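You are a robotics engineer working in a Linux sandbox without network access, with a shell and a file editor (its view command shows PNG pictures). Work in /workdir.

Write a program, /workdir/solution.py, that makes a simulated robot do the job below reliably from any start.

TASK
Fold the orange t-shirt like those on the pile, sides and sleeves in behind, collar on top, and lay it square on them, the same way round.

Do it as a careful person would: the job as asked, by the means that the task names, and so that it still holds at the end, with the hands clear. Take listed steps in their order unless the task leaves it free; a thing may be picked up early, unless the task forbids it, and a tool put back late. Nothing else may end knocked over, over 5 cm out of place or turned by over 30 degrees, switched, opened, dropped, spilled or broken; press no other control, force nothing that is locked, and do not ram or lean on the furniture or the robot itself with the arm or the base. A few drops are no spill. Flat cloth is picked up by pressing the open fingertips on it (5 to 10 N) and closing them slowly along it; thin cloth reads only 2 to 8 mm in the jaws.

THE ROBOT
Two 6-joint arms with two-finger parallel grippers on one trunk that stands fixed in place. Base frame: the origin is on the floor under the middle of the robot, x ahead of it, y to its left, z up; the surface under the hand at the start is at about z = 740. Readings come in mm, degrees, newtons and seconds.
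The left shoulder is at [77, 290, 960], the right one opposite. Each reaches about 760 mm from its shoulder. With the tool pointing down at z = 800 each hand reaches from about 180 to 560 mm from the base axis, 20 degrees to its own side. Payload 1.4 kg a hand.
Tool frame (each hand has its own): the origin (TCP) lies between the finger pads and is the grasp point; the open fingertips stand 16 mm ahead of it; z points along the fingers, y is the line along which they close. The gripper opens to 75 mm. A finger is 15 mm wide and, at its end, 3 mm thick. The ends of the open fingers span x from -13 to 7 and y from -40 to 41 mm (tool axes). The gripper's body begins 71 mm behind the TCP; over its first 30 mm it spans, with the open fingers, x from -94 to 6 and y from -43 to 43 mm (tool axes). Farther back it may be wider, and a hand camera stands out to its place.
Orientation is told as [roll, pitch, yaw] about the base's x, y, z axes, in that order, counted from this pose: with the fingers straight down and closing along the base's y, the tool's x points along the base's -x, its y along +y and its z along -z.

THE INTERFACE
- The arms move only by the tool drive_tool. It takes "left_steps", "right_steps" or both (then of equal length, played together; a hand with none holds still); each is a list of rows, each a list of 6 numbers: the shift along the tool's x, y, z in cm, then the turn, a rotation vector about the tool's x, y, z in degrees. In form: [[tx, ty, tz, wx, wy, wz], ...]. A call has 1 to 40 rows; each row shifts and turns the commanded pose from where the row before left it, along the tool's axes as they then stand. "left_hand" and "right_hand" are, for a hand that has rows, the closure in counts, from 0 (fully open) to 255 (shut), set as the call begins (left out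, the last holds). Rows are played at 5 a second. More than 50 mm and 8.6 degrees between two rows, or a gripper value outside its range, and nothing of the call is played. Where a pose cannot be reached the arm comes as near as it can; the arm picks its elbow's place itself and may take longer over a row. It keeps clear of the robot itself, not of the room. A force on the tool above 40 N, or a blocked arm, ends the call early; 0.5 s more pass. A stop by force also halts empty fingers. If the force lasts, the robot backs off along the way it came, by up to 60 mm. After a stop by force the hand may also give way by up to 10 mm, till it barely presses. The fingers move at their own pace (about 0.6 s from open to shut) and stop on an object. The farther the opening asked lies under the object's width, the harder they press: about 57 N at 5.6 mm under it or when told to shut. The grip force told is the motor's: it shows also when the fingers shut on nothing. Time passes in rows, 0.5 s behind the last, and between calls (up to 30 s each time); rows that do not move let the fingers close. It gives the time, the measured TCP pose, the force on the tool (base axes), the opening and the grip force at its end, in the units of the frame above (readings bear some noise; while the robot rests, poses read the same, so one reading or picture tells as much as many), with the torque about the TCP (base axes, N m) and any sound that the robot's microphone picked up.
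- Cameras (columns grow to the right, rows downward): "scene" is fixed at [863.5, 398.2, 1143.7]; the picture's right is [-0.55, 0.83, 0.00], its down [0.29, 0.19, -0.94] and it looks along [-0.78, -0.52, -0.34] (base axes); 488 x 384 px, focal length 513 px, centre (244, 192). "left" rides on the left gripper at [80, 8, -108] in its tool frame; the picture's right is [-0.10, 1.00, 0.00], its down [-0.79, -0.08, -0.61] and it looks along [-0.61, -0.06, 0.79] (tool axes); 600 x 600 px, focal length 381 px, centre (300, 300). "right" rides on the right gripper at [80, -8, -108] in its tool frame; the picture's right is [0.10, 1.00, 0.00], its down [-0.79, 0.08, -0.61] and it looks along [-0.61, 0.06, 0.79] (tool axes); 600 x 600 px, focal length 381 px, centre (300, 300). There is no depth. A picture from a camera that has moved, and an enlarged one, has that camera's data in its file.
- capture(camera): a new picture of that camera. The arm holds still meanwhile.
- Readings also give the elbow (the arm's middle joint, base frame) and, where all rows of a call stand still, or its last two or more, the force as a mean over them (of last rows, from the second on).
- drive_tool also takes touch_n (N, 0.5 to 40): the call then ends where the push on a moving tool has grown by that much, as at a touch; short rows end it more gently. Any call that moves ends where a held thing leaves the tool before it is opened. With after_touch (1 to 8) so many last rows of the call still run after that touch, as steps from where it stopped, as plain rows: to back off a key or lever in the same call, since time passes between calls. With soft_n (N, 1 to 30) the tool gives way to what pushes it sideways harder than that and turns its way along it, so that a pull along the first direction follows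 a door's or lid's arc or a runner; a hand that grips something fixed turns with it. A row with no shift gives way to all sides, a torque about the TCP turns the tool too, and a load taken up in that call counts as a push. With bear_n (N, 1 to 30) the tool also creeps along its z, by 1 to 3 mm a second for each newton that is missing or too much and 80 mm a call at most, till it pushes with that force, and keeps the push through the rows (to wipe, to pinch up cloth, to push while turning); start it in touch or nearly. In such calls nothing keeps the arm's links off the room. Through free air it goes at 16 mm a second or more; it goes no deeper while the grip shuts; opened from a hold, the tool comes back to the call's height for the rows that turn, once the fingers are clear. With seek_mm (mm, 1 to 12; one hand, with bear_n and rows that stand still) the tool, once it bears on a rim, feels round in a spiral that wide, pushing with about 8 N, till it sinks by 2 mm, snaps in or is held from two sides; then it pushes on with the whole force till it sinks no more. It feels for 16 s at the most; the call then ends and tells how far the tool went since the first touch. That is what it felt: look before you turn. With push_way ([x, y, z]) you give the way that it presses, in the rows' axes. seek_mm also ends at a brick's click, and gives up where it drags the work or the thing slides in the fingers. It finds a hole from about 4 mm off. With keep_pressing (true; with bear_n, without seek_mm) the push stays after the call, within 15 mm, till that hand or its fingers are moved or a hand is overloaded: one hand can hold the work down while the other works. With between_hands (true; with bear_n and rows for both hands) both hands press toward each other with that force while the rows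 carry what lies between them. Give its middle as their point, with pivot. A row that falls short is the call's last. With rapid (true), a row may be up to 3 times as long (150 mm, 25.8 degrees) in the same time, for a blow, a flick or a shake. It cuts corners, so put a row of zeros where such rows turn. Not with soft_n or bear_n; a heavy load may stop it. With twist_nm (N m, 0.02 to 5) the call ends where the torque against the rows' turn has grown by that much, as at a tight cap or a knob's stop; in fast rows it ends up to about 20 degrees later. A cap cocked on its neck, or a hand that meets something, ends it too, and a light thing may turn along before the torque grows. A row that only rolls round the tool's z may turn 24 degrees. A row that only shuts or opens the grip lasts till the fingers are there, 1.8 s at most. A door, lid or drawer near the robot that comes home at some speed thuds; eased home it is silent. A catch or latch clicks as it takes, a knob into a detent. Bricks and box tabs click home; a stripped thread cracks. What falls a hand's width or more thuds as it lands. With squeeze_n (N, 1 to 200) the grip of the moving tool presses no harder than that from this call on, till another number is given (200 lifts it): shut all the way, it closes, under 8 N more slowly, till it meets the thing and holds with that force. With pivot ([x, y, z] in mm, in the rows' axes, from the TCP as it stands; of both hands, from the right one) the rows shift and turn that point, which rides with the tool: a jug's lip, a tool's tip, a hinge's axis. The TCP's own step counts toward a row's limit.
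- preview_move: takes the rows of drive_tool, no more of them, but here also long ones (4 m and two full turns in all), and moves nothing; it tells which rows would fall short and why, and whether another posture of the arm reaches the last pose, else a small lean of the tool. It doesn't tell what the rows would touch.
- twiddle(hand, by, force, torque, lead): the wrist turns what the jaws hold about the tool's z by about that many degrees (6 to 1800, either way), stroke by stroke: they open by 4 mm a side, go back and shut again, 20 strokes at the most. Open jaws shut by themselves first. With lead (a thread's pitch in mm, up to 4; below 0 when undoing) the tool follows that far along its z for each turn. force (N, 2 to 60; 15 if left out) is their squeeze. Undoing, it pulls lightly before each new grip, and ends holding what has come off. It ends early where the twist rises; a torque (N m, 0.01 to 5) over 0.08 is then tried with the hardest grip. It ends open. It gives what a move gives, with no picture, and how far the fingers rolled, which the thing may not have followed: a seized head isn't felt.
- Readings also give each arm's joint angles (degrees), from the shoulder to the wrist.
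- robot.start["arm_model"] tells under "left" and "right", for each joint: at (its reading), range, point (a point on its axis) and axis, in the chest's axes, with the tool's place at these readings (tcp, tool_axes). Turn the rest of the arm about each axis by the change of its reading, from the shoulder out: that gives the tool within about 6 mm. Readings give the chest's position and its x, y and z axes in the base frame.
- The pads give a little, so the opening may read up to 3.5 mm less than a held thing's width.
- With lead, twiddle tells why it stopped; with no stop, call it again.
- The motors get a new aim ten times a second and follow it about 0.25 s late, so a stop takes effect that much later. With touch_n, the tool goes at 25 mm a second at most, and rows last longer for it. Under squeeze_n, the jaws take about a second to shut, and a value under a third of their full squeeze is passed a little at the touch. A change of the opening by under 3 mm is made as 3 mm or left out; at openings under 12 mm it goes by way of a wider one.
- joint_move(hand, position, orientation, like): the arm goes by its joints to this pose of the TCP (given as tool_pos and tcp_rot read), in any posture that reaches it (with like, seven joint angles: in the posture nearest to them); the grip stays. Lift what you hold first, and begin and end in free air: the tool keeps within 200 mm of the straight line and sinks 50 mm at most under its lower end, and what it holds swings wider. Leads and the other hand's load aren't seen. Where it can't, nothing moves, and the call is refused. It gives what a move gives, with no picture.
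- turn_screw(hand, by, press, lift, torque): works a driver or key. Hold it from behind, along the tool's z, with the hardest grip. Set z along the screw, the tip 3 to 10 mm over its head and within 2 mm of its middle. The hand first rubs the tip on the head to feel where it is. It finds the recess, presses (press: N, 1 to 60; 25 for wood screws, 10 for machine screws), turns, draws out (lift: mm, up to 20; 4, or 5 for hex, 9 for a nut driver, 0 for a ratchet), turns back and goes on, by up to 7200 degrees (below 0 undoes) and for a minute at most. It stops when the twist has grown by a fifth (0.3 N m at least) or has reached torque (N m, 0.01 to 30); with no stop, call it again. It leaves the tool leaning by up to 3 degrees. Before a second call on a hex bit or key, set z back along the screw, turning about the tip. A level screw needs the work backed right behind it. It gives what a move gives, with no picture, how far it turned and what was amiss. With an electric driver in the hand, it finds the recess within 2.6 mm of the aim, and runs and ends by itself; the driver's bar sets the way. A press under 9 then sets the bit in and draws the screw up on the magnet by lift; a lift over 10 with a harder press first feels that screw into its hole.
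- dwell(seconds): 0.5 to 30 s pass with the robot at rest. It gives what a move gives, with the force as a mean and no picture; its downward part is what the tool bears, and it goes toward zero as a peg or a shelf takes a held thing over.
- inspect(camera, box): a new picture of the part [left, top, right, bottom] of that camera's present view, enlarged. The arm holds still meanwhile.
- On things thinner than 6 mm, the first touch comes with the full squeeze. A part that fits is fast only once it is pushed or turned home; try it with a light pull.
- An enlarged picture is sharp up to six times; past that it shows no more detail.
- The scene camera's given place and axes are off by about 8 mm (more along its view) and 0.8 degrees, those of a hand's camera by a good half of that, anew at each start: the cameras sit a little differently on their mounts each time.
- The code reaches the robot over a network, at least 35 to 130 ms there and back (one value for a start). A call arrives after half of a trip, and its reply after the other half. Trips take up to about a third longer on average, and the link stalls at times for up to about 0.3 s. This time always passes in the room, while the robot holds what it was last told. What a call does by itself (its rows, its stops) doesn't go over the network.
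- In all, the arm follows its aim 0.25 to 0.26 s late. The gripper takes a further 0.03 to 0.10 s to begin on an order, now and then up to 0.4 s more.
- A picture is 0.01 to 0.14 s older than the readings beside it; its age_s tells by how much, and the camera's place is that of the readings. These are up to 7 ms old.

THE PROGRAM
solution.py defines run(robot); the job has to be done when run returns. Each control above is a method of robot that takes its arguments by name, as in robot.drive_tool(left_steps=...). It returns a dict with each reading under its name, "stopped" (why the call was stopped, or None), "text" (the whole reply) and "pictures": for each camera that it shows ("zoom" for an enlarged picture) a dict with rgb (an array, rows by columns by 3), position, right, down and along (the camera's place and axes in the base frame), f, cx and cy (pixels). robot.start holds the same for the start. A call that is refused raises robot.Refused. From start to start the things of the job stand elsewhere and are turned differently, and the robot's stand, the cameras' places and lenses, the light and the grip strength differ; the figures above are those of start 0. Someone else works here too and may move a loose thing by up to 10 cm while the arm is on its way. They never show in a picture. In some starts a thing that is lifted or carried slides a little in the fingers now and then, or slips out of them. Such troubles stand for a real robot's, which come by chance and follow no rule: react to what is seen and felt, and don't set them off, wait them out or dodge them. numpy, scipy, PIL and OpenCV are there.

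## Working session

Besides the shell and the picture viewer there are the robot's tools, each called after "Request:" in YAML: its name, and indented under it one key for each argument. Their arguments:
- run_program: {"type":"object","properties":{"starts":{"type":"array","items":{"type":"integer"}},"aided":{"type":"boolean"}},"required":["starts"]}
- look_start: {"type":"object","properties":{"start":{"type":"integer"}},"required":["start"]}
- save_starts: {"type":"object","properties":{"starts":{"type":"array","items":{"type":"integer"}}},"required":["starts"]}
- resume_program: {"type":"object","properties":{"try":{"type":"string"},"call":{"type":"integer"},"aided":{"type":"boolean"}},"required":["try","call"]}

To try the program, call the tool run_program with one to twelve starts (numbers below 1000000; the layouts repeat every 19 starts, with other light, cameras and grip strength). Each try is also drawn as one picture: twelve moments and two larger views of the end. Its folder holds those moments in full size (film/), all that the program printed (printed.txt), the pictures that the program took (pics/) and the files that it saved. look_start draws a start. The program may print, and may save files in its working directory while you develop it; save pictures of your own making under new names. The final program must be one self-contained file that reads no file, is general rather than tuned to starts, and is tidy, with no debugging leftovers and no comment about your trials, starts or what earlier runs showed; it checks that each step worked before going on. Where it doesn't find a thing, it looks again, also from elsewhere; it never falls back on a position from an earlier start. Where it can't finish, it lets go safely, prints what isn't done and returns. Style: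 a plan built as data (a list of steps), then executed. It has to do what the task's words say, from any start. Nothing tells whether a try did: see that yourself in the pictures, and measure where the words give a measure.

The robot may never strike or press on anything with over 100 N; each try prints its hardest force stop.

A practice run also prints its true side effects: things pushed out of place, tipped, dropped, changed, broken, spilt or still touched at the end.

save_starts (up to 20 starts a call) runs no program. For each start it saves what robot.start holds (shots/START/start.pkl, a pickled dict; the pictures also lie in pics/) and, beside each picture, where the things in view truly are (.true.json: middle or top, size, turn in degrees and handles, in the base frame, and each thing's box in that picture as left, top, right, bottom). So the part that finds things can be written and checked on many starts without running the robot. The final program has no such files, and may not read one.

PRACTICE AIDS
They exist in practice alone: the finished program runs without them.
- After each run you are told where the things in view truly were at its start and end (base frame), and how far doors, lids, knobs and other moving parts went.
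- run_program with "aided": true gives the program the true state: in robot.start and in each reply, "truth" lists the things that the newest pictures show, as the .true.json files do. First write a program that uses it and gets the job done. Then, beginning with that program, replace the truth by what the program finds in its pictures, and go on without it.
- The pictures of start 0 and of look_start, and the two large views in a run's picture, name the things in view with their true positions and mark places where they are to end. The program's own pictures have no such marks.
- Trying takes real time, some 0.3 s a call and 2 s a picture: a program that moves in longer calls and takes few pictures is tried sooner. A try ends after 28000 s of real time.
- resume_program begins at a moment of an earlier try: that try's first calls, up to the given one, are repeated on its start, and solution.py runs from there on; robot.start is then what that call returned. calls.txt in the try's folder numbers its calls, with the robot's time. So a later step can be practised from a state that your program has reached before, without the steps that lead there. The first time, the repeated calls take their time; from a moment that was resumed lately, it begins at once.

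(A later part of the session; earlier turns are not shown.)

View /workdir/pics/a.png

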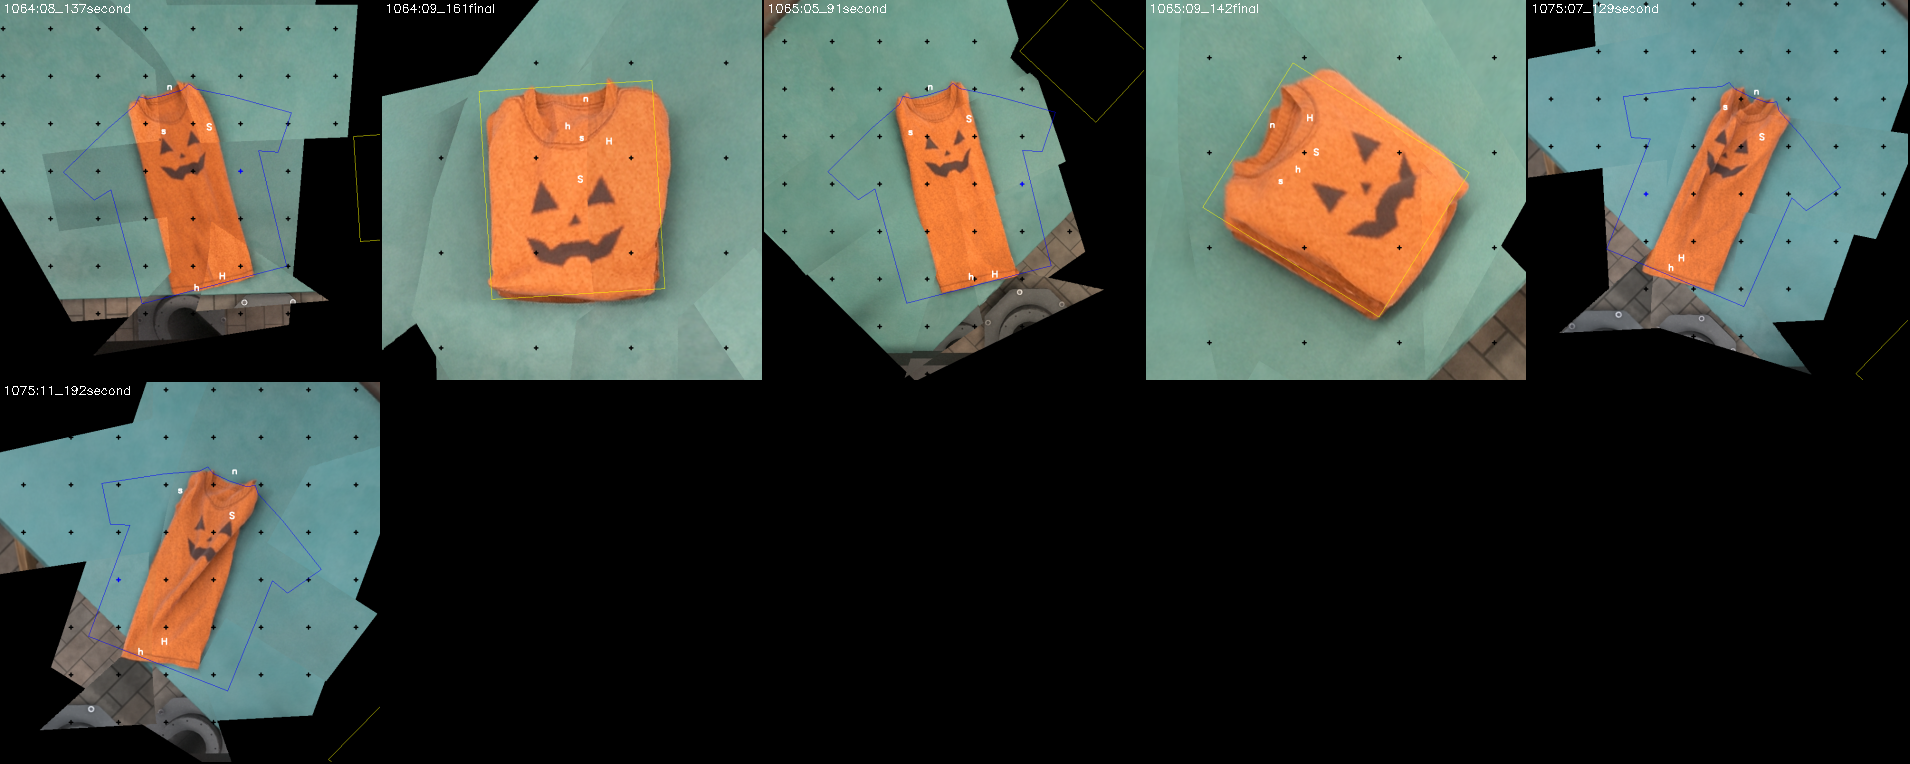

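```bash
cd /workdir; wc -l src/*.py; cat src/job.py src/plan.py
```

```text
  283 src/cal.py
  251 src/carry.py
  562 src/job.py
  182 src/kin.py
  105 src/look.py
   34 src/plan.py
  254 src/rig.py
  214 src/shirt.py
 1885 total
# ---------------------------------------------------------------- the folds, as ways for the hands

HELD_EDGE, HANGING_HEIGHT = 406.0, 465.0
FOLD_ENDS = np.array([43.0, 400.0])
WORK_HEADINGS = np.r_[16, 24, 32:99:6]


def moved(places, shift=0.0, stretch=0.0):
    apart = unit(places["left"] - places["right"]) if stretch else 0.0
    return {hand: place + shift + SIDE[hand] * apart * stretch / 2 for hand, place in places.items()}


def side_fold_way(places, inward, z, sizes=(1.0, 1.0)):
    """Lifts the fold line till the side hangs free, and brings it back so that the side goes under."""
    sizes = dict(zip(places, sizes))
    return [station(places, z, 3)] + [
        station(reachable(moved({hand: places[hand] + inward * shift * sizes[hand] for hand in HANDS}, 0, stretch), z + height),
                {hand: z + height * sizes[hand] for hand in HANDS}, care) for shift, height, stretch, care in
        ((40, 100, 28, 0.3), (150, 188, 42, 0.1), (145, 170, 44, 0.1), (70, 92, 46, 0.3), (-4, 13, 46, 2))]


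def carried_fold_way(places, inward, new_places, new_inward, z):
    """The same fold, but the whole shirt is lifted by its line and laid out anew in another place."""
    sag = norm(new_places["left"] - new_places["right"]) - norm(places["left"] - places["right"])
    stops = [(moved(places, 0, sag - 10), inward, 90, 365)] + [
        (new_places, new_inward, shift, height) for shift, height in ((365, 365), (358, 322), (280, 228))]
    hanging = [station(reachable(moved(spots, towards * shift, 46), z + height), z + height, 0.05)
               for spots, towards, shift, height in stops]
    return side_fold_way(places, inward, z)[:2] + hanging + side_fold_way(new_places, new_inward, z)[3:]


def spreading_way(frame, width, z):
    """Sets the lower end of the hanging shirt down and draws it out, so that the held edge ends at the frame's hem."""
    line = frame.angle + (90 if frame.up[0] > 0 else -90)
    return [station(reachable(abreast(frame.place([down, 0]), line, width), z + height), z + height, care) for down, height, care in
            ((-50, HANGING_HEIGHT, 0.1), (-45, 415, 0.1), (200, 205, 0.1), (340, 78, 0.3), (HELD_EDGE, 22, 1))]


def half_fold_way(places, z):
    """Lifts the strip by its middle till both halves hang; the growing tilt of the fingers keeps the sleeves in."""
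    return [station(moved(places, 0, stretch), z + height, care, tilt)
            for height, stretch, care, tilt in ((0, 0, 6, 44), (110, 6, 2, 58), (265, 10, 2, 74))]


def laying_way(width, pile):
    """Sets the hanging collar down at the pile's collar and lays the rest toward its other end."""
    return [station(abreast(pile.frame.place([down, pile.box[1].mean()]), pile.frame.angle + 90, width), pile.top + height, care, tilt)
            for down, height, care, tilt in
            ((14, 268, 1, 76), (14, 246, 1, 76), (10, 220, 1, 76), (95, 140, 1, 70), (170, 64, 1, 52), (207, 26, 1.5, 44))]


def laying_margin(pile, shifts=0.0):
    """How far within the reach of both hands the pile stands, or would stand after those shifts."""
    margins = []
    for hand in HANDS:
        first, last = (pile.frame.place([down, 50 * SIDE[hand]]) + shifts for down in (10, 207))
        margins += [790 - distance(hand, first), 700 - distance(hand, last), trunk_distance(at_height(last, 860.0)) - 70]
    return np.min(margins, 0)


def work_area(table, pile):
    """The middle of what both hands reach, a little to the side where the table is and the pile is not."""
    spots = np.array([[450.0, 130.0], [450.0, -130.0]])
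    return spots[(10 * np.minimum(table.inside(spots), 100) + pile.gap(spots)).argmax()]


def handy_place(pile, table, taken=(), room=20.0):
    """The pile, shifted as little as it takes for both hands to reach it with ease, and to leave room at the places taken."""
    shifts = grid(np.arange(-600, 601, 5), np.arange(-600, 601, 5))
    lacks = [30 - laying_margin(pile, shifts)] + [room - pile.gap(place - shifts) for place in taken]
    lacks += [lack for corner in pile.corners(0)[:4, :2] for lack in (
        -table.inside(corner + shifts), np.minimum(*(distance(hand, corner + shifts) for hand in HANDS)) - 740)]
    return pile.shifted(shifts[(20 * np.maximum(lacks, 0).sum(0) + norm(shifts)).argmin()])


def place_aside(pile, table):
    """The pile, shifted if it stands where the shirt is to be spread."""
    middle = work_area(table, pile)
    return pile if pile.gap(middle) > 85 else handy_place(pile, table, [middle], 205)


def reach_at(z):
    return np.interp(z, [762, 770, 790, 810, 850, 900, 1000, 1100, 1250], [662, 690, 700, 728, 760, 776, 776, 762, 705])


def reachable(places, z):
    """The places, moved (together, if that will do) till the hands reach them at that height, clear of the trunk."""
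    shifts = grid(np.arange(-240, 241, 6), np.arange(-240, 241, 6))

    def least_shift(spots):
        lacks = [lack for hand, spot in spots.items() for lack in (
            distance(hand, spot + shifts) - reach_at(z), 180 - distance(hand, spot + shifts),
            50 - trunk_distance(at_height(spot + shifts, 860.0)))]
        return shifts[(8 * np.maximum(lacks, 0).sum(0) + norm(shifts)).argmin()]

    return {hand: place + least_shift({hand: place}) for hand, place in moved(places, least_shift(places)).items()}


def best_frames(angles, margins_of):
    """For each heading the cost and the frame in which a list of margins (mm) is met best; the cheapest first."""
    middles, found = grid(np.arange(260, 600, 10), np.arange(-350, 450, 10)), []
    for angle in angles:
        margins = margins_of(lambda *own: middles + Frame((0, 0), angle, MIDDLE).place(own), angle)
        cost = sum(np.exp(np.minimum(-margin / 14, 30)) for margin in margins)
        found.append((cost.min(), Frame(middles[cost.argmin()], angle, MIDDLE)))
    return sorted(found, key=lambda one: one[0])


def fold_hands(angle):
    """The hands that take a fold line's collar end and hem end, for a shirt with that heading."""
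    return HANDS if way(angle)[1] > 0 else HANDS[::-1]


def first_side(angle):
    return 1 if way(angle)[1] > 0 else -1


def fold_places(frame, line, hands):
    """Where those hands take the ends of a fold line, and the direction from it to the shirt's middle."""
    return dict(zip(hands, frame.place(line))), -np.sign(line[0][1]) * frame.left


def find_work_place(table, pile):
    """The frame in which the shirt is best folded: on the table, off the pile and with all folds in reach."""
    pile = place_aside(pile, table)
    later = pile if laying_margin(pile) > 0 else handy_place(pile, table)

    def gap(places):
        return np.minimum(pile.gap(places), later.gap(places))

    def margins_of(at, angle):
        (upper, lower), first = fold_hands(angle), first_side(angle)
        yield from (pinch_margin(upper, at(45, -76 * first), angle), pinch_margin(lower, at(400, -76 * first), angle),
                    pinch_margin(upper, at(20, 76 * first), angle), at(425, 76 * first)[:, 0] - 212,
                    table.inside(at(400, -76 * first)) - 25, 3 * (table.inside(at(100, 85 * first)) - 14),
                    gap(at(212, 0)) - 190, gap(at(424, 0)) - 20, 150 - np.abs(at(212, 0)[:, 1]), 50 - abs(angle))
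        for side, hand in zip((1, -1), HANDS):
            yield from (pinch_margin(hand, at(220, 55 * side), angle + 90), table.inside(at(424, 90 * side)) + 22,
                        table.inside(at(20, 90 * side)) + 12, table.inside(at(424, BODY_SIDE * side)) + 70,
                        pile.gap(at(424, 130 * side)), gap(at(424, 90 * side)) - 25, gap(at(15, 90 * side)) - 25,
                        pile.gap(at(280, 130 * side)), pile.gap(at(150, 200 * side)))

    checked = []
    for cost, frame in best_frames(np.r_[WORK_HEADINGS, -WORK_HEADINGS], margins_of):
        side, z = -first_side(frame.angle), pile.bottom
        ways = (side_fold_way(*fold_places(frame, [[45, 76 * side], [400, 76 * side]], fold_hands(frame.angle)), z),
                half_fold_way({hand: frame.place([220, 55 * SIDE[hand]]) for hand in HANDS}, z))
        try:
            checked.append((cost + sum(Carry(stations, pile.floor).cost for stations in ways) / 3, frame))
        except Trouble:
            continue
        if len(checked) == 4:
            break
    if not checked:
        raise Trouble("there is no place where both hands could fold the shirt")
    return min(checked, key=lambda one: one[0])[1]


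def spreading_places(table, pile, width, toward, slant):
    """Frames in which to lay the shirt out, toward the robot or away, with its loose end slanting to a side (or 0)."""
    def margins_of(at, angle):
        for hand in HANDS:
            side = SIDE[hand] if toward else -SIDE[hand]
            first, last = at(-45, side * width / 2), at(HELD_EDGE, side * width / 2)
            yield from (reach_at(pile.bottom + 430) + 10 - distance(hand, first), distance(hand, first) - 170, first[:, 0] - 180,
                        reach_at(pile.bottom + 22) - distance(hand, last), distance(hand, last) - 200, last[:, 0] - 225,
                        pile.gap(last) - 35, pile.gap(at(212, 205 * side)), pile.gap(at(60, 205 * side)),
                        pile.gap(at(212 + 90 * side, 0)) - 100, table.inside(last) + 10, table.inside(at(20, 90 * side)),
                        pinch_margin(hand, at(30, 130 * side)), 355 * way(angle)[1] * slant - 100 * abs(slant))

    return [frame for _, frame in best_frames(np.arange(-30, 31, 5) + (0 if toward else 180), margins_of)[:5]]


# ---------------------------------------------------------------- the job

class Unseen(Trouble):
    """The shirt is in none of the shots."""


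class Job:
    def __init__(self, robot):
        self.rig = Rig(robot)
        self.table = self.pile = self.pile_as_found = self.work_place = self.shirt = self.strip = self.top_print = None
        self.folded, self.trailing, self.edges_held = [], None, []
        self.on_pile, self.laid, self.rounds = False, False, 0

    @property
    def z(self):
        return self.rig.table_z

    # ---- looking

    def survey(self):
        """Looks the table over, calibrates the hands on it and finds the pile and the shirt."""
        rig, shots = self.rig, []
        if not rig.calibration.shots:
            shots += [rig.shot_of(hand, rig.robot.start["pictures"][hand]) for hand in HANDS]
        rig.travel(dict.fromkeys(HANDS, OVERLOOK), FULL_OPENING)
        shots += [rig.shoot(hand) for hand in HANDS]
        for ahead, aside in ((430, 280), (200, 600), (750, 200)):
            for side in (1, -1):
                shots += look_at(rig, around((ahead, aside * side), 380))
            rig.calibration.refine()
            self.pile = self.pile_in(shots)
            if self.pile:
                break
        else:
            raise Trouble("the pile is not to be seen")
        self.table = Table(shots, self.z)
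        self.work_place = find_work_place(self.table, self.pile)

    def pile_in(self, shots):
        """Adds close shots of one patch of cloth after the other, till one of them proves to be the pile."""
        table, view = Table(shots, self.z), TopView(shots, TABLE_CHART, self.z + 35)
        patches = [Cloth(view, mask) for mask in patches_of(view, table)[:3]]
        for patch in sorted(patches, key=lambda cloth: -cloth.print_score):
            close = look_at(self.rig, around(patch.middle, 190))
            shots += close
            try:
                return Pile(close, patch.middle, Table(shots, self.z), self.z)
            except Trouble:
                continue
        return None

    def find_shirt(self):
        """Looks for the shirt on the table; where it is not there, it lies on the pile and is taken off again."""
        if not self.on_pile:
            with contextlib.suppress(Unseen):
                return self.look(self.work_place.place(MIDDLE), 300)
        self.on_pile = False
        self.fetch(self.pile.frame.place(grid([120, 185], [-45, 0, 45])), self.pile.top + 12)

    def shirt_in(self, shots, chart):
        view = TopView(shots, chart, self.z + 6 + 4 * len(self.folded), self.pile.corners(9))
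        masks = [mask for mask in patches_of(view, self.table) if cv2.erode(mask.astype(np.uint8), disc(26 / chart.step)).any()]
        if not masks:
            raise Unseen("the shirt is not to be seen")
        return Cloth(view, masks[0], self.folded)

    def look(self, centre, radius):
        """Finds the shirt about that place, with more shots for as long as a part of its rim is out of sight."""
        shots, wanted, self.shirt = [], around(centre, radius), None
        for elsewhere in ((430, 300), (430, -300), (650, 0), None):
            shots += look_at(self.rig, wanted)
            self.pile.follow(shots[-2:])
            try:
                rough = self.shirt_in(shots, TABLE_CHART)
            except Unseen:
                if elsewhere is None:
                    raise
                wanted = around(elsewhere, 380)
                continue
            self.shirt = self.shirt_in(shots, chart_around(rough.middle, 400))
            unseen = self.shirt.unseen_rim()
            unseen = unseen[(self.table.inside(unseen) > 12) & (self.pile.gap(unseen) > 45)]
            if len(unseen) < 3:
                return
            wanted = np.vstack([around(spot, 70)[::5] for spot in unseen[::len(unseen) // 6 + 1]])

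    # ---- spreading the shirt out

    def in_the_open(self, places, margin):
        return (self.table.inside(places) > margin) & (self.pile.gap(places) > margin + 21)

    def line_is_flat(self, side):
        """Whether the shirt has its full length that far from its middle, as far as the table shows it."""
        collar, hem = self.shirt.ends(side)
        hem_shows = self.in_the_open(self.shirt.frame.place([np.nan_to_num(hem), side]), 6)
        return bool(abs(collar - np.interp(abs(side), *OUTLINE[:5].T[::-1])) < 20
                    and abs(hem - SHIRT_LENGTH - 4) < (24 if hem_shows else 45))

    def band_is_flat(self):
        """Whether the middle band of the shirt, which will show in the end, lies flat with its front up."""
        return bool(self.shirt and self.shirt.frame and all(map(self.line_is_flat, (-56, 0, 56)))
                    and np.all(np.abs(self.shirt.print_offset) < [25, 20]))

    def side_is_spread(self, side, least=120):
        shows = {down: self.in_the_open(self.shirt.frame.place([down, 130 * side]), 0) for down in (80, 150, 250, 370)}
        return all(self.shirt.edge(side, down) > (least if shown else least - 22) for down, shown in shows.items())

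    def is_spread(self):
        """Whether the shirt lies ready for folding; one lift alone, or a last one by the hem, leaves pleats in it."""
        if len(self.edges_held) < 2 or self.edges_held[-1] == 0 or not self.band_is_flat():
< truncated lines 294-315 >
        To lead beyond the limit is of no account.
        """
        points = self.free_rim()
        lines = points[:, None] - points
        merit = norm(lines)
        fits = (np.outer(*(pinch_margin(hand, points) > 0 for hand in HANDS)) & (lines[..., 1] > -0.35 * norm(lines))
                & ((norm(lines) if line is None else lines @ line) > width))
        if leading is not None:
            lead = np.minimum(points @ leading, limit)
            merit = lead[:, None] + lead + 0.8 * np.abs(lines @ across(leading))
            fits &= merit > merit.max(initial=-np.inf) - 120
        for _ in range(6):
            if fits.any():
                pair = points[list(np.unravel_index(np.where(fits, merit + 0.05 * lines[..., 1], -np.inf).argmax(), fits.shape))]
                fits &= ~np.outer(*(norm(points - place) < 25 for place in pair))
                yield dict(zip(HANDS, pair))

    def holds(self):
        """Edges of the shirt with places for the hands, the best first: its sides (1 and -1) and its hem (0) take turns."""
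        frame, first = self.shirt.frame, first_side(self.work_place.angle)
        if frame:
            easier, used = 1 if frame.left[1] > 0 else -1, self.edges_held[-2:] or self.folded[:1]
            for edge in sorted((first * easier, -first * easier, 0), key=lambda one: (one in used[-1:], one in used)):
                pairs = (self.corner_pairs(edge * frame.left, 220, first * frame.up, edge * frame.left @ frame.origin + 128)
                         if edge else self.corner_pairs(-frame.up))
                yield from ((edge, places) for places in pairs)
        if self.trailing is not None:
            for leading in (self.trailing, across(self.trailing), -across(self.trailing)):
                yield from ((None, places) for places in self.corner_pairs(leading, width=240))
        yield from ((None, places) for places in self.corner_pairs())

    def pull_taut(self, stop):
        """Moves the hands apart till the cloth pulls on them, and gives the width at which it just hangs straight."""
        rig = self.rig
        widths = np.arange(stop[4], 640, 35)
        carry = Carry([np.r_[stop[:4], width, stop[5:]] for width in widths], self.pile.floor, 90, HANDS, rig.held(HANDS))
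        for index, width in enumerate(widths):
            if index:
                carry.go_to(rig, index)
            pull = (rig.force("right") - rig.force("left"))[:2] @ way(stop[3]) / 2
            if pull > 2.6:
                break
        return width - min(45, 9 * max(pull - 1.5, 0))

    def spread(self):
        """Takes the shirt up by two corners, lets it hang and lays it out with its print on top."""
        rig, shirt, z = self.rig, self.shirt, self.z
        above = np.array([430.0, self.work_place.place(MIDDLE)[1] / 2])
        for edge, places in self.holds():
            hanging = abreast(above, 90, norm(places["left"] - places["right"]) - 20)
            try:
                carry = Carry([station(places, z, 1), station(places, z + 150, 0.1), station(hanging, z + HANGING_HEIGHT, 0.5)],
                              self.heap_floor, 90)
                break
            except Trouble:
                continue
        else:
            return self.fetch(self.free_rim(), z)
        self.edges_held.append(edge)
        self.folded, self.trailing = [], None
        top_faces_away = (carry.stations[0, :2] - shirt.middle) @ across(way(carry.stations[0, 3])) > 0
        carry.pick_up(rig, 38)
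        carry.go_to(rig, -1)
        width = self.pull_taut(carry.stations[-1])
        frames = spreading_places(self.table, self.pile, width, top_faces_away == shirt.front_up,
                                  first_side(self.work_place.angle) * (edge == 0))
        hanging = station(abreast(above, 90, width), z + HANGING_HEIGHT)
        carry = first_carry(([hanging] + spreading_way(frame, width, z) for frame in frames), self.pile.floor, 90, HANDS, rig.held(HANDS))
        carry.lay_down(rig, 30)
        first, last = carry.stations[[1, -1], :2]
        self.trailing = unit(first - last)
        self.look(last + 200 * self.trailing, 320)

    # ---- folding

    def sides_are_folded(self, count):
        def is_right(side):
            if side not in self.folded:
                return self.side_is_spread(side, max(138 - 3 * self.rounds, 115))
            return all(abs(self.shirt.edge(side, down) - STRIP_SIDE) < 22 for down in range(60, 390, 40))

        return len(self.folded) == count and self.band_is_flat() and is_right(1) and is_right(-1)

    def fold_first_side(self):
        """Folds a side, with its sleeve, in behind while it takes the shirt to the work place."""
        side, half = first_side(self.work_place.angle), self.pile.size[1] / 2
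        if abs(wrap(self.shirt.frame.angle - self.work_place.angle)) > 105:
            return self.spread()
        self.rounds += 1
        self.tuck_under(side, [half - 20 + side * np.clip(self.shirt.print_offset[1], -6, 6), half - 17], self.work_place)

    def fold_second_side(self):
        side, width = -self.folded[0], self.pile.size[1]
        self.tuck_under(side, [width - less - np.mean([self.shirt.edge(-side, down) for down in downs])
                               for less, downs in ((26, (70, 110, 150)), (26, (290, 330, 370)))])

    def tuck_under(self, side, outs, new_frame=None):
        """Folds a side under, along a line that lies that far out at the collar and at the hem."""
        hands, outs = fold_hands(self.work_place.angle), side * np.array(outs)
        ends = np.array([self.shirt.ends(out)[end] for end, out in enumerate(outs)]) + [22, -24]

        def way_from(insets):
            here = fold_places(self.shirt.frame, np.c_[ends + insets, outs], hands)
            if new_frame is None:
                return side_fold_way(*here, self.z, (1.06, 0.76))
            return carried_fold_way(*here, *fold_places(new_frame, np.c_[FOLD_ENDS + insets, outs], hands), self.z)

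        try:
            if not np.all(np.abs(ends - FOLD_ENDS) < 45):
                raise Trouble("the fold line is not laid out")
            carry = first_carry(map(way_from, ((0, 0), (18, 0), (0, -18), (36, 0), (0, -36))), self.pile.floor)
        except Trouble:
            return self.spread()
        carry.pick_up(self.rig, 44)
        self.trailing, self.edges_held = None, []
        carry.lay_down(self.rig, 20)
        self.folded = [side] if new_frame else [-side, side]
        self.look((new_frame or self.shirt.frame).place(MIDDLE), 290)

    def half_fold_carry(self):
        shirt, pile = self.shirt, self.pile
        down = shirt.ends(0)[0] - OUTLINE[0, 0] + pile.size[0] + 2

        def way_from(inset):
            places = {hand: shirt.frame.place([down, SIDE[hand] * (shirt.edge(SIDE[hand], down) - inset)]) for hand in HANDS}
            lift = half_fold_way(places, self.z)
            return lift + laying_way(lift[-1][4], pile)

        return first_carry(map(way_from, (36, 30, 24)), pile.floor, easy=32)

    def fold_and_lay(self):
        """Lifts the strip by its middle, so that the lower half goes behind, and lays it on the pile."""
        rig = self.rig
        self.measure_pile(self.pile.middle)
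        try:
            carry = self.half_fold_carry()
        except Trouble:
            return self.draw_pile_nearer() if laying_margin(self.pile) < 20 else self.spread()
        carry.pick_up(rig, 68, ALL_LAYERS)
        if min(map(rig.width, HANDS)) < ALL_LAYERS:
            raise Trouble("the hands have not got all layers of the shirt")
        self.folded, self.strip, self.shirt = [], self.shirt, None
        carry.go_to(rig, 2, 140)
        carry.go_to(rig, 4, 140)
        carry.trim(rig)
        carry.lay_down(rig, sweep=-32 * self.pile.frame.up)
        self.on_pile = True
        self.inspect()

    def faults(self):
        """How the shirt on the pile differs from a neat one, each measure as a share of what may pass."""
        pile = self.pile
        shots = [shot for side in (-55, 55) for shot in look_at(self.rig, around(pile.middle + side * pile.frame.left, 135))]
        height, self.top_print = locate_print(shots, pile.middle, pile.top + 30)
        if self.top_print is None:
            return [np.inf]
        frame = self.strip.frame.carried(self.strip.print_frame, self.top_print)
        view = TopView(shots, chart_around(pile.middle, 260), pile.top + 18)
        rim = rim_of(patches_of(view, self.table)[0], view.chart)[0]
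        collar, chest = pile.frame.own(frame.place([OUTLINE[0], PRINT_MIDDLE])) - [OUTLINE[0], PRINT_MIDDLE]
        return np.abs([(height - pile.top - 27) / 16, wrap(frame.angle - pile.frame.angle) / 8, collar[1] / 20,
                       chest[1] / 20, (chest[0] + 8) / 20, pile.gap(rim).max() / 20])

    def inspect(self, allowance=0.0):
        self.laid = max(self.faults()) < 0.95 + 0.05 * self.rounds + allowance

    # ---- a pile that is in the way or out of reach

    def measure_pile(self, *guesses):
        for guess in guesses:
            with contextlib.suppress(Trouble):
                self.pile = Pile(look_at(self.rig, around(guess, 190)), guess, self.table, self.z)
                return
        self.survey()

    def has_free_table(self):
        return self.shirt is not None and place_aside(self.pile, self.table) is self.pile

    def pile_is_in_reach(self):
        return self.sides_are_folded(2) and laying_margin(self.pile) > (15 if self.pile_as_found else 0)

    def pile_is_in_place(self):
        return not self.pile_as_found or norm(self.pile.middle - self.pile_as_found.middle) < 22

    def draw_pile(self, goal):
        pile = self.pile
        self.pile_as_found = self.pile_as_found or pile.shifted(0.0)
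        drag(self.rig, pile, goal.middle - pile.middle)
        self.measure_pile(goal.middle, (goal.middle + pile.middle) / 2, pile.middle)

    def draw_pile_aside(self):
        self.draw_pile(place_aside(self.pile, self.table))
        self.work_place = find_work_place(self.table, self.pile)

    def draw_pile_nearer(self):
        self.measure_pile(self.pile.middle)
        self.draw_pile(handy_place(self.pile, self.table, self.shirt.rim[::8]))

    def push_pile_back(self):
        """Gives the pile a push, and follows it by the print on its top."""
        pile = self.pile
        try:
            push(self.rig, pile, self.pile_as_found)
        finally:
            shots = look_at(self.rig, around(pile.middle, 200))
            top_print = locate_print(shots, pile.middle, pile.top + 35 * self.on_pile)[1]
            if top_print:
                pile.frame = pile.frame.carried(self.top_print or top_print, top_print) if self.on_pile else top_print
                self.top_print = top_print
        if self.laid and self.pile_is_in_place():
            self.inspect(0.4)

    # ---- after trouble

    def fetch(self, points, z):
        """Takes the shirt by one of these points with one hand, where both cannot get at it."""
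        merits = {hand: np.minimum(pinch_margin(hand, points), 40) * 5 + norm(points - points.mean(0)) for hand in HANDS}
        hand = max(HANDS, key=lambda one: merits[one].max())
        place = points[merits[hand].argmax()]
        Carry([station({hand: place}, z + height) for height in (0, 60)], self.pile.floor, 0, (hand,)).pick_up(self.rig, 40)
        self.draw_out(hand)

    def draw_out(self, hand):
        """Lays what one hand holds out in a line across the work place."""
        rig, middle = self.rig, self.work_place.place(MIDDLE)
        place, onward = pose_of(hand, rig.joints(hand))[0], way(62 * SIDE[hand])
        stops = [(place[:2], place[2] - self.z + 10), (place[:2], 380), (middle - 230 * onward, 500),
                 (middle - 230 * onward, 440), (middle, 220), (middle + 240 * onward, 30)]
        self.folded, self.trailing = [], None
        Carry([station(reachable({hand: spot}, self.z + height), self.z + height) for spot, height in stops],
              self.pile.floor, 0, (hand,), rig.held((hand,))).lay_down(rig, 36)
        self.look(middle, 340)

    def let_go(self, hands=HANDS):
        rig = self.rig
        rig.set_fingers(hands, 36)
        rig.follow({hand: shifted_if_possible(hand, rig.joints(hand)[None], 50 * UP) for hand in hands})

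    def recover(self):
        """Puts down whatever the hands still hold, and looks again."""
        rig = self.rig
        holding = [hand for hand in HANDS[::-1] if holds_cloth(rig, hand) and rig.tip(hand)[2] > self.z + 40][:1]
        self.let_go([hand for hand in HANDS if hand not in holding])
        if holding:
            rig.travel({OTHER[holding[0]]: PARKED})
            self.draw_out(holding[0])
        elif self.work_place and not self.on_pile:
            self.look(self.work_place.place(MIDDLE), 340)

    def attempt(self, action):
        """Does a step; whatever goes wrong in it, the hands are to get free again."""
        for next_action in (action, Job.recover, Job.recover, Job.let_go):
            try:
                return next_action(self)
            except Exception as trouble:
                print("Trouble:", trouble)
                self.shirt = None

# ---------------------------------------------------------------- the plan

Step = collections.namedtuple("Step", "aim action is_done tries")

PLAN = [
    Step("find the pile", Job.survey, lambda job: job.work_place is not None, 3),
    Step("find the shirt", Job.find_shirt, lambda job: job.shirt is not None, 12),
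    Step("draw the pile aside, if it is in the way", Job.draw_pile_aside, Job.has_free_table, 5),
    Step("spread the shirt out, print up", Job.spread, Job.is_spread, 36),
    Step("fold one side and its sleeve in behind", Job.fold_first_side, lambda job: job.sides_are_folded(1), 14),
    Step("fold the other side and its sleeve in behind", Job.fold_second_side, lambda job: job.sides_are_folded(2), 11),
    Step("draw the pile nearer, if both hands cannot reach it", Job.draw_pile_nearer, Job.pile_is_in_reach, 8),
    Step("fold the shirt in half and lay it square on the pile", Job.fold_and_lay, lambda job: job.laid, 8),
    Step("leave the pile where it stood", Job.push_pile_back, lambda job: job.laid and job.pile_is_in_place(), 20),
]
TIDYING = [Step("leave the pile where it stood", Job.push_pile_back, Job.pile_is_in_place, 10)]


def execute(plan, job):
    """Always goes on from the last step whose result is there to be seen; gives the steps that are left undone."""
    tries = collections.Counter()
    while True:
        left = list(itertools.takewhile(lambda step: not step.is_done(job), plan[::-1]))[::-1]
        if not left or any(tries[step] >= step.tries for step in left):
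            return left
        tries[left[0]] += 1
        job.attempt(left[0].action)


def run(robot):
    job = Job(robot)
    left = execute(PLAN, job)[:-1] + execute(TIDYING, job)
    print("Not done: " + "; ".join(step.aim for step in left) if left else "The shirt lies folded on the pile.")
```

```bash
cd /workdir; sed -n 278,310p src/job.py; cat src/carry.py; cat dev/mk.sh; cat dev/r1.py
```

```text
        shows = {down: self.in_the_open(self.shirt.frame.place([down, 130 * side]), 0) for down in (80, 150, 250, 370)}
        return all(self.shirt.edge(side, down) > (least if shown else least - 22) for down, shown in shows.items())

    def is_spread(self):
        """Whether the shirt lies ready for folding; one lift alone, or a last one by the hem, leaves pleats in it."""
        if len(self.edges_held) < 2 or self.edges_held[-1] == 0 or not self.band_is_flat():
            return False
        first = first_side(self.work_place.angle)
        return self.side_is_spread(first) and self.side_is_spread(-first, 85)

    def heap_floor(self, places):
        """How high the pile, or the shirt while it is crumpled, may reach at these places."""
        shirt = self.shirt
        height = np.interp(shirt.mask.sum() * shirt.chart.step ** 2, [60000, 100000], [38, 0])
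        return np.maximum(self.pile.floor(places), self.z + np.minimum(shirt.chart.read(shirt.depth, places), height))

    def free_rim(self):
        """Places just inside the shirt's rim where the fingers can press on the table."""
        points = self.shirt.inset(18)
        points = points[self.in_the_open(points, 14)]
        if not len(points):
            raise Trouble("no part of the shirt lies free on the table")
        return points

    def corner_pairs(self, leading=None, width=150, line=None, limit=np.inf):
        """Places for the hands, the best first: the two corners that lead in a direction, or else the cloth's two ends.

        They lie at least that width apart; with a line, the left hand's place lies that far along it from the other.
        To lead beyond the limit is of no account.
        """
        points = self.free_rim()
        lines = points[:, None] - points
        merit = norm(lines)
# ---------------------------------------------------------------- handling cloth

STIFFNESS = np.array([100.0, 100.0, 135.0, 50.0, 35.0, 35.0])      # of the joints, N m a radian
PINCH_FORCE = -6.5 * UP
LEAST_CLOTH, THIN_PINCH, ALL_LAYERS = 0.7, 2.45, 4.4              # what the jaws read with that in them
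PARKED = np.array([-70.0, -22.0, 100.0, 78.0, 90.0, 0.0])
HOVER = np.array([0.0, 0.0, 55.0, 0.0, 0.0, 0.0])


def shifted(hand, joints, shift):
    place, axes = pose_of(hand, joints)
    return joints_for(hand, place + shift, axes)


def shifted_if_possible(hand, track, shift):
    other = shifted(hand, track, shift)
    return np.where(slack(other)[:, None] > 1, other, track)


def pressed(hand, joints, force):
    """The joint angles to ask for, so that the soft arm presses with that force at this pose."""
    levers = (pose_of(hand, joints + np.eye(6) * 0.1)[0] - pose_of(hand, joints)[0]) / math.radians(0.1) / 1000
    return joints + np.degrees(levers @ force / STIFFNESS)


def miss_of(rig, hand):
    """What the hand lacks of the place that it was sent to."""
    return np.clip(pose_of(hand, rig.joints(hand))[0] - rig.tip(hand), -15, 15)


def holds_cloth(rig, hand):
    return LEAST_CLOTH < rig.width(hand) < 17.0


def check_hold(rig, hands):
    for hand in hands:
        if not holds_cloth(rig, hand):
            raise Trouble(f"the {hand} hand holds no cloth")


def press_and_shut(rig, goals, opening):
    """Presses the open fingertips on the cloth and shuts them along it."""
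    rig.follow({hand: shifted(hand, joints, 24 * UP)[None] for hand, joints in goals.items()}, opening=opening)
    skid = {hand: 9.0 * pose_of(hand, joints)[1][:, 2] * [1, 1, 0] for hand, joints in goals.items()}
    aims = {hand: shifted(hand, joints, miss_of(rig, hand) * [1, 1, 0.6] - skid[hand]) for hand, joints in goals.items()}
    rig.play({hand: np.array([shifted(hand, joints, 16 * UP), shifted(hand, joints, 5 * UP),
                              pressed(hand, joints, PINCH_FORCE / 2), pressed(hand, joints, PINCH_FORCE)])
              for hand, joints in aims.items()})
    rig.set_fingers(goals, 0.0)
    rig.play({hand: np.array([aims[hand], shifted(hand, joints, 10 * UP)]) for hand, joints in goals.items()})


def pinch(rig, goals, opening, enough):
    """Pinches the cloth up; a hand that gets too little of it tries again with its fingers farther apart."""
    press_and_shut(rig, goals, opening)
    for wider in (12, 24):
        again = {hand: joints for hand, joints in goals.items() if rig.width(hand) < enough}
        if again:
            rig.set_fingers(again, 24.0)
            press_and_shut(rig, again, min(opening + wider, FULL_OPENING))
    check_hold(rig, goals)


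def pinch_margin(hand, places, yaw=None):
    """Roughly how far the places lie within the hand's reach for a pinch with about that yaw."""
    twist = 0.0 if yaw is None else np.abs(wrap(yaw - outward(hand, places), 180)) - 15
    reach = np.interp(twist, [0, 30, 45, 60, 75, 90], [665, 648, 622, 592, 548, 518])
    from_trunk = trunk_distance(at_height(places, 860.0)) - 105
    return np.minimum(reach - distance(hand, places), np.minimum(from_trunk, distance(hand, places) - 200))


def station(places, heights, care=0.0, tilt=0.0):
    """A stop on the hands' way: their middle, the line between them, how much their attitude matters, and their tilt."""
    heights = heights if isinstance(heights, dict) else dict.fromkeys(places, heights)
    ends = [at_height(places[hand], heights[hand]) for hand in HANDS if hand in places]
    line = ends[0] - ends[-1]
    return np.r_[np.mean(ends, 0), heading(line), norm(line[:2]), line[2], care, tilt]


def abreast(middle, angle, width):
    return {hand: middle + SIDE[hand] * way(angle) * width / 2 for hand in HANDS}


class Carry:
    """The way of one or both hands through stations; without twist the fingers close across the line between them.

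    It begins with a pinch at the first station, unless the hands hold on already at the joint angles `held`.
    """

    def __init__(self, stations, floor, twist=0.0, hands=HANDS, held=None):
        self.stations = stations = np.array(stations)
        stations[:, 3] = np.unwrap(stations[:, 3], period=360)
        legs = np.abs(np.diff(stations, axis=0))
        self.marks = np.r_[0, np.cumsum(np.ceil((norm(legs[:, :3]) + legs[:, 4] / 2) / 90 + legs[:, 3] / 40 + 1e-6))].astype(int)
        way_points = np.column_stack([np.interp(np.arange(self.marks[-1] + 1), self.marks, column) for column in stations.T])
        half = at_height(way(way_points[:, 3]) * way_points[:, 4:5], way_points[:, 5]) / 2
        paths = {hand: np.c_[way_points[:, :3] + SIDE[hand] * half, way_points[:, [3, 6, 7]] + [twist, 0, 0]] for hand in hands}
        plans, trouble = [], None
        for lead_in, pinches in [({hand: paths[hand][:1] for hand in hands}, [])] if held else self.approaches(paths):
            try:
                tracks, cost = plan_tracks({hand: np.vstack([lead_in[hand], path[1:], path[-1] + HOVER])
                                            for hand, path in paths.items()}, floor, held)
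            except Trouble as refusal:
                trouble = refusal
                continue
            plans.append((cost + 4 * len(pinches[1:]), tracks, pinches))
            if stations[0, 4] > 240:
                break
        if not plans:
            raise trouble
        self.cost, self.tracks, self.pinches = min(plans, key=lambda plan: plan[0])
        self.marks += self.pinches[-1][0] if self.pinches else 0
        self.at = self.marks[0] if self.pinches else -1

    @staticmethod
    def approaches(paths):
        """Waypoints up to the first station, and who pinches at which: together, or in turn."""
        yield {hand: [path[0] + HOVER, path[0]] for hand, path in paths.items()}, [(1, tuple(paths))]
        for first in paths if len(paths) == 2 else ():
            second, loose = OTHER[first], np.array([1, 1, 1, 1, 0.05, 1])
            here, there = paths[first][0], paths[second][0]
            waiting = [there * loose + [0, SIDE[second] * aside, height, 0, 0, 0] for aside, height in ((150, 150), (150, 150), (50, 90))]
            yield ({first: [here + HOVER, here] + [here * loose + HOVER / 5] * 3,
                    second: waiting + [there + HOVER, there]}, [(1, (first,)), (4, (second,))])

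    def pick_up(self, rig, opening, enough=THIN_PINCH):
        rig.travel({hand: self.tracks[hand][0] if hand in self.tracks else PARKED for hand in HANDS}, opening)
        done = 0
        for index, hands in self.pinches:
            if index > done + 1:
                rig.follow({hand: track[np.r_[done + 1:index, index - (hand in hands)]] for hand, track in self.tracks.items()})
            pinch(rig, {hand: self.tracks[hand][index] for hand in hands}, opening, enough)
            done = index

    def go_to(self, rig, stop, speed=TRAVEL_SPEED):
        rig.follow({hand: track[self.at + 1:self.marks[stop] + 1] for hand, track in self.tracks.items()}, speed)
        self.at = self.marks[stop]
        check_hold(rig, self.tracks)

    def trim(self, rig):
        """Shifts the rest of the way by what the hands lack of their places, but leaves the pull on the cloth as it is."""
        misses = {hand: miss_of(rig, hand) for hand in HANDS}
        line = unit(rig.tip("left") - rig.tip("right"))
        pull = line * ((misses["left"] - misses["right"]) @ line) / 2
        for hand, track in self.tracks.items():
            self.tracks[hand] = shifted_if_possible(hand, track, misses[hand] - SIDE[hand] * pull)

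    def lay_down(self, rig, opening=24.0, sweep=(0.0, 0.0)):
        """Goes to the end and draws the opened fingers off the cloth; a sweep tips the pinched ridge over that way."""
        self.go_to(rig, -1)
        rig.set_fingers(self.tracks, opening)
        ways = {}
        for hand, track in self.tracks.items():
            back = -pose_of(hand, track[-2])[1][:, 2]
            shifts = np.outer([10, 28, 0], back) + np.outer([0.15, 1, 1], at_height(sweep, 0))
            ways[hand] = shifted_if_possible(hand, track[[-2, -2, -1]], shifts)
        rig.follow(ways)


def first_carry(options, *arguments, easy=np.inf):
    """The first of several lists of stations that the arms can follow with ease, or else the easiest."""
    found, trouble = [], Trouble("there is no way to take hold of the shirt")
    for stations in options:
        try:
            found.append(Carry(stations, *arguments))
        except Trouble as refusal:
            trouble = refusal
        if found and found[-1].cost < easy:
            break
    if not found:
        raise trouble
    return min(found, key=lambda carry: carry.cost + 3 * found.index(carry))


# ---------------------------------------------------------------- sliding the pile

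STROKE_ATTITUDES = grid(np.arange(-180, 180, 10), [0, 10, 18, 24, 28, 32, 37, 43, 50], np.arange(-100, 101, 25))
HAND_CORNERS = np.vstack([grid([-97, 3], [-12, 12], [-87]) * share for share in (0.2, 0.4, 0.7)]       # from the fingertips
                         + [grid([-97, -47, 3], [-43, 0, 43], [-87]), grid([50, 101], [-24, 24], [-100])])
PILE_GYRATION, PACKET_HEIGHT = 165.0, 50.0
DRAG_PRESS, DRAG_PULL = 12.0, 6.0


def stroke(points, floor, cost_of):
    """The hand, and its joint angles from above through the points and up again, in the attitude that costs least."""
    found = []
    for hand in HANDS:
        axes = attitude(*(STROKE_ATTITUDES + [outward(hand, points.mean(0)), 0, 0]).T)
        places = np.repeat(np.vstack([points[0], points, points[-1]])[:, None], len(axes), 1)
        places[[0, -1]] += 70 * UP - 40 * axes[..., 2]
        joints, costs = joints_for(hand, places, axes), cost_of(axes)
        fits = np.flatnonzero(np.isfinite(costs) & (slack(joints) > 3.0).all(0))
        found += [(costs[k] + 60 / slack(joints[:, k]).min(), hand, joints[:, k])
                  for k in fits[has_room(hand, joints[:, fits], floor).all(0)]]
    if not found:
        raise Trouble("no hand can slide the pile that way")
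    return min(found, key=lambda one: one[0])[1:]


def drag(rig, pile, shift):
    """Presses the shut fingers on the pile, ahead of its middle and as upright as can be, and draws it along."""
    spots, onward = pile.frame.place(grid(*(np.linspace(low + 36, high - 36, 15) for low, high in pile.box))), unit(shift)
    beyond = np.maximum(np.minimum(*(distance(hand, spots) for hand in HANDS)) - 656, 0)
    first = spots[(spots @ onward - 3 * np.abs((spots - pile.middle) @ across(onward)) - 6 * beyond).argmax()]
    hand, track = stroke(at_height(through([first, first + shift + 6 * onward], 8), pile.top), pile.floor,
                         lambda axes: 100 * norm(axes[:, :2, 2]))
    rig.travel({hand: track[0], OTHER[hand]: PARKED}, 0.0)
    rig.follow({hand: [shifted(hand, track[1], 20 * UP), track[1], pressed(hand, track[1], -DRAG_PRESS * UP)]}, 100)
    rig.follow({hand: [pressed(hand, joints, at_height(DRAG_PULL * onward, -DRAG_PRESS)) for joints in track[1:-1]]}, 50)
    rig.follow({hand: [pressed(hand, track[-2], -DRAG_PRESS * UP), shifted(hand, track[-2], 20 * UP), track[-1]]})


def pushes(pile, goal):
    """Places on the pile's edges and short shifts that take it toward the goal; first those that keep it near at hand."""
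    lack, found = goal.middle - pile.middle, []
    for axis, sign, slant, longest in itertools.product((0, 1), (1, -1), (0, 20), (85, 45)):
        inward = sign * pile.frame.axes[axis]
        onward = turned(inward, np.clip(wrap(heading(lack) - heading(inward)), -slant, slant))
        shift = onward * min(lack @ onward, longest)
        turn_by = wrap(goal.frame.angle - pile.frame.angle) * (norm(shift) / norm(lack)) ** 2
        for offset in np.linspace(-1, 1, 13) * (pile.size[1 - axis] / 2 - 22) if lack @ inward > 10 else ():
            lever = offset * across(inward) - inward * pile.size[axis] / 2
            skew = turn_by - math.degrees(across(lever) @ shift / PILE_GYRATION ** 2)
            found.append((math.hypot(norm(lack - shift), 4 * skew) + 0.5 * norm(pile.middle + shift), pile.middle + lever, shift))
    return [one[1:] for one in sorted(found, key=lambda one: one[0])]


def pushing_stroke(pile, goal):
    """The best push that a hand can make so low, and leaning so far off, that it touches only the lowest shirt."""
    for first, shift in pushes(pile, goal):
        def overhang(axes):
            corners = at_height(first, pile.bottom) + HAND_CORNERS @ axes.transpose(0, 2, 1)
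            depth = np.minimum(-pile.gap(corners), pile.top + PACKET_HEIGHT - corners[..., 2]).max(1)
            return np.where(depth < 4, np.maximum(depth, -8), np.inf)

        back = -30 * unit(shift)
        line = np.vstack([through([first + back, first + shift], 4), first + shift + back])
        with contextlib.suppress(Trouble):
            return stroke(at_height(line, pile.bottom + 5), lambda _: pile.bottom, overhang)
    raise Trouble("no hand can push the pile back")


def push(rig, pile, goal):
    """Pushes the pile a part of its way to the goal."""
    hand, track = pushing_stroke(pile, goal)
    rig.travel({hand: track[0], OTHER[hand]: PARKED}, 0.0)
    rig.follow({hand: [shifted(hand, track[1], 10 * UP)]}, 120)
    for part in track[1:4], track[4:-1]:
        rig.follow({hand: shifted(hand, part, miss_of(rig, hand))}, 50)
    rig.follow({hand: track[-1:]})

cd /workdir; cat src/kin.py src/cal.py src/rig.py src/look.py src/shirt.py src/carry.py src/job.py src/plan.py dev/harness.py dev/hooks.py - > solution.py
def run(robot):
    job=Job(robot); log('DONE',go(job,30,secs=1900))
```

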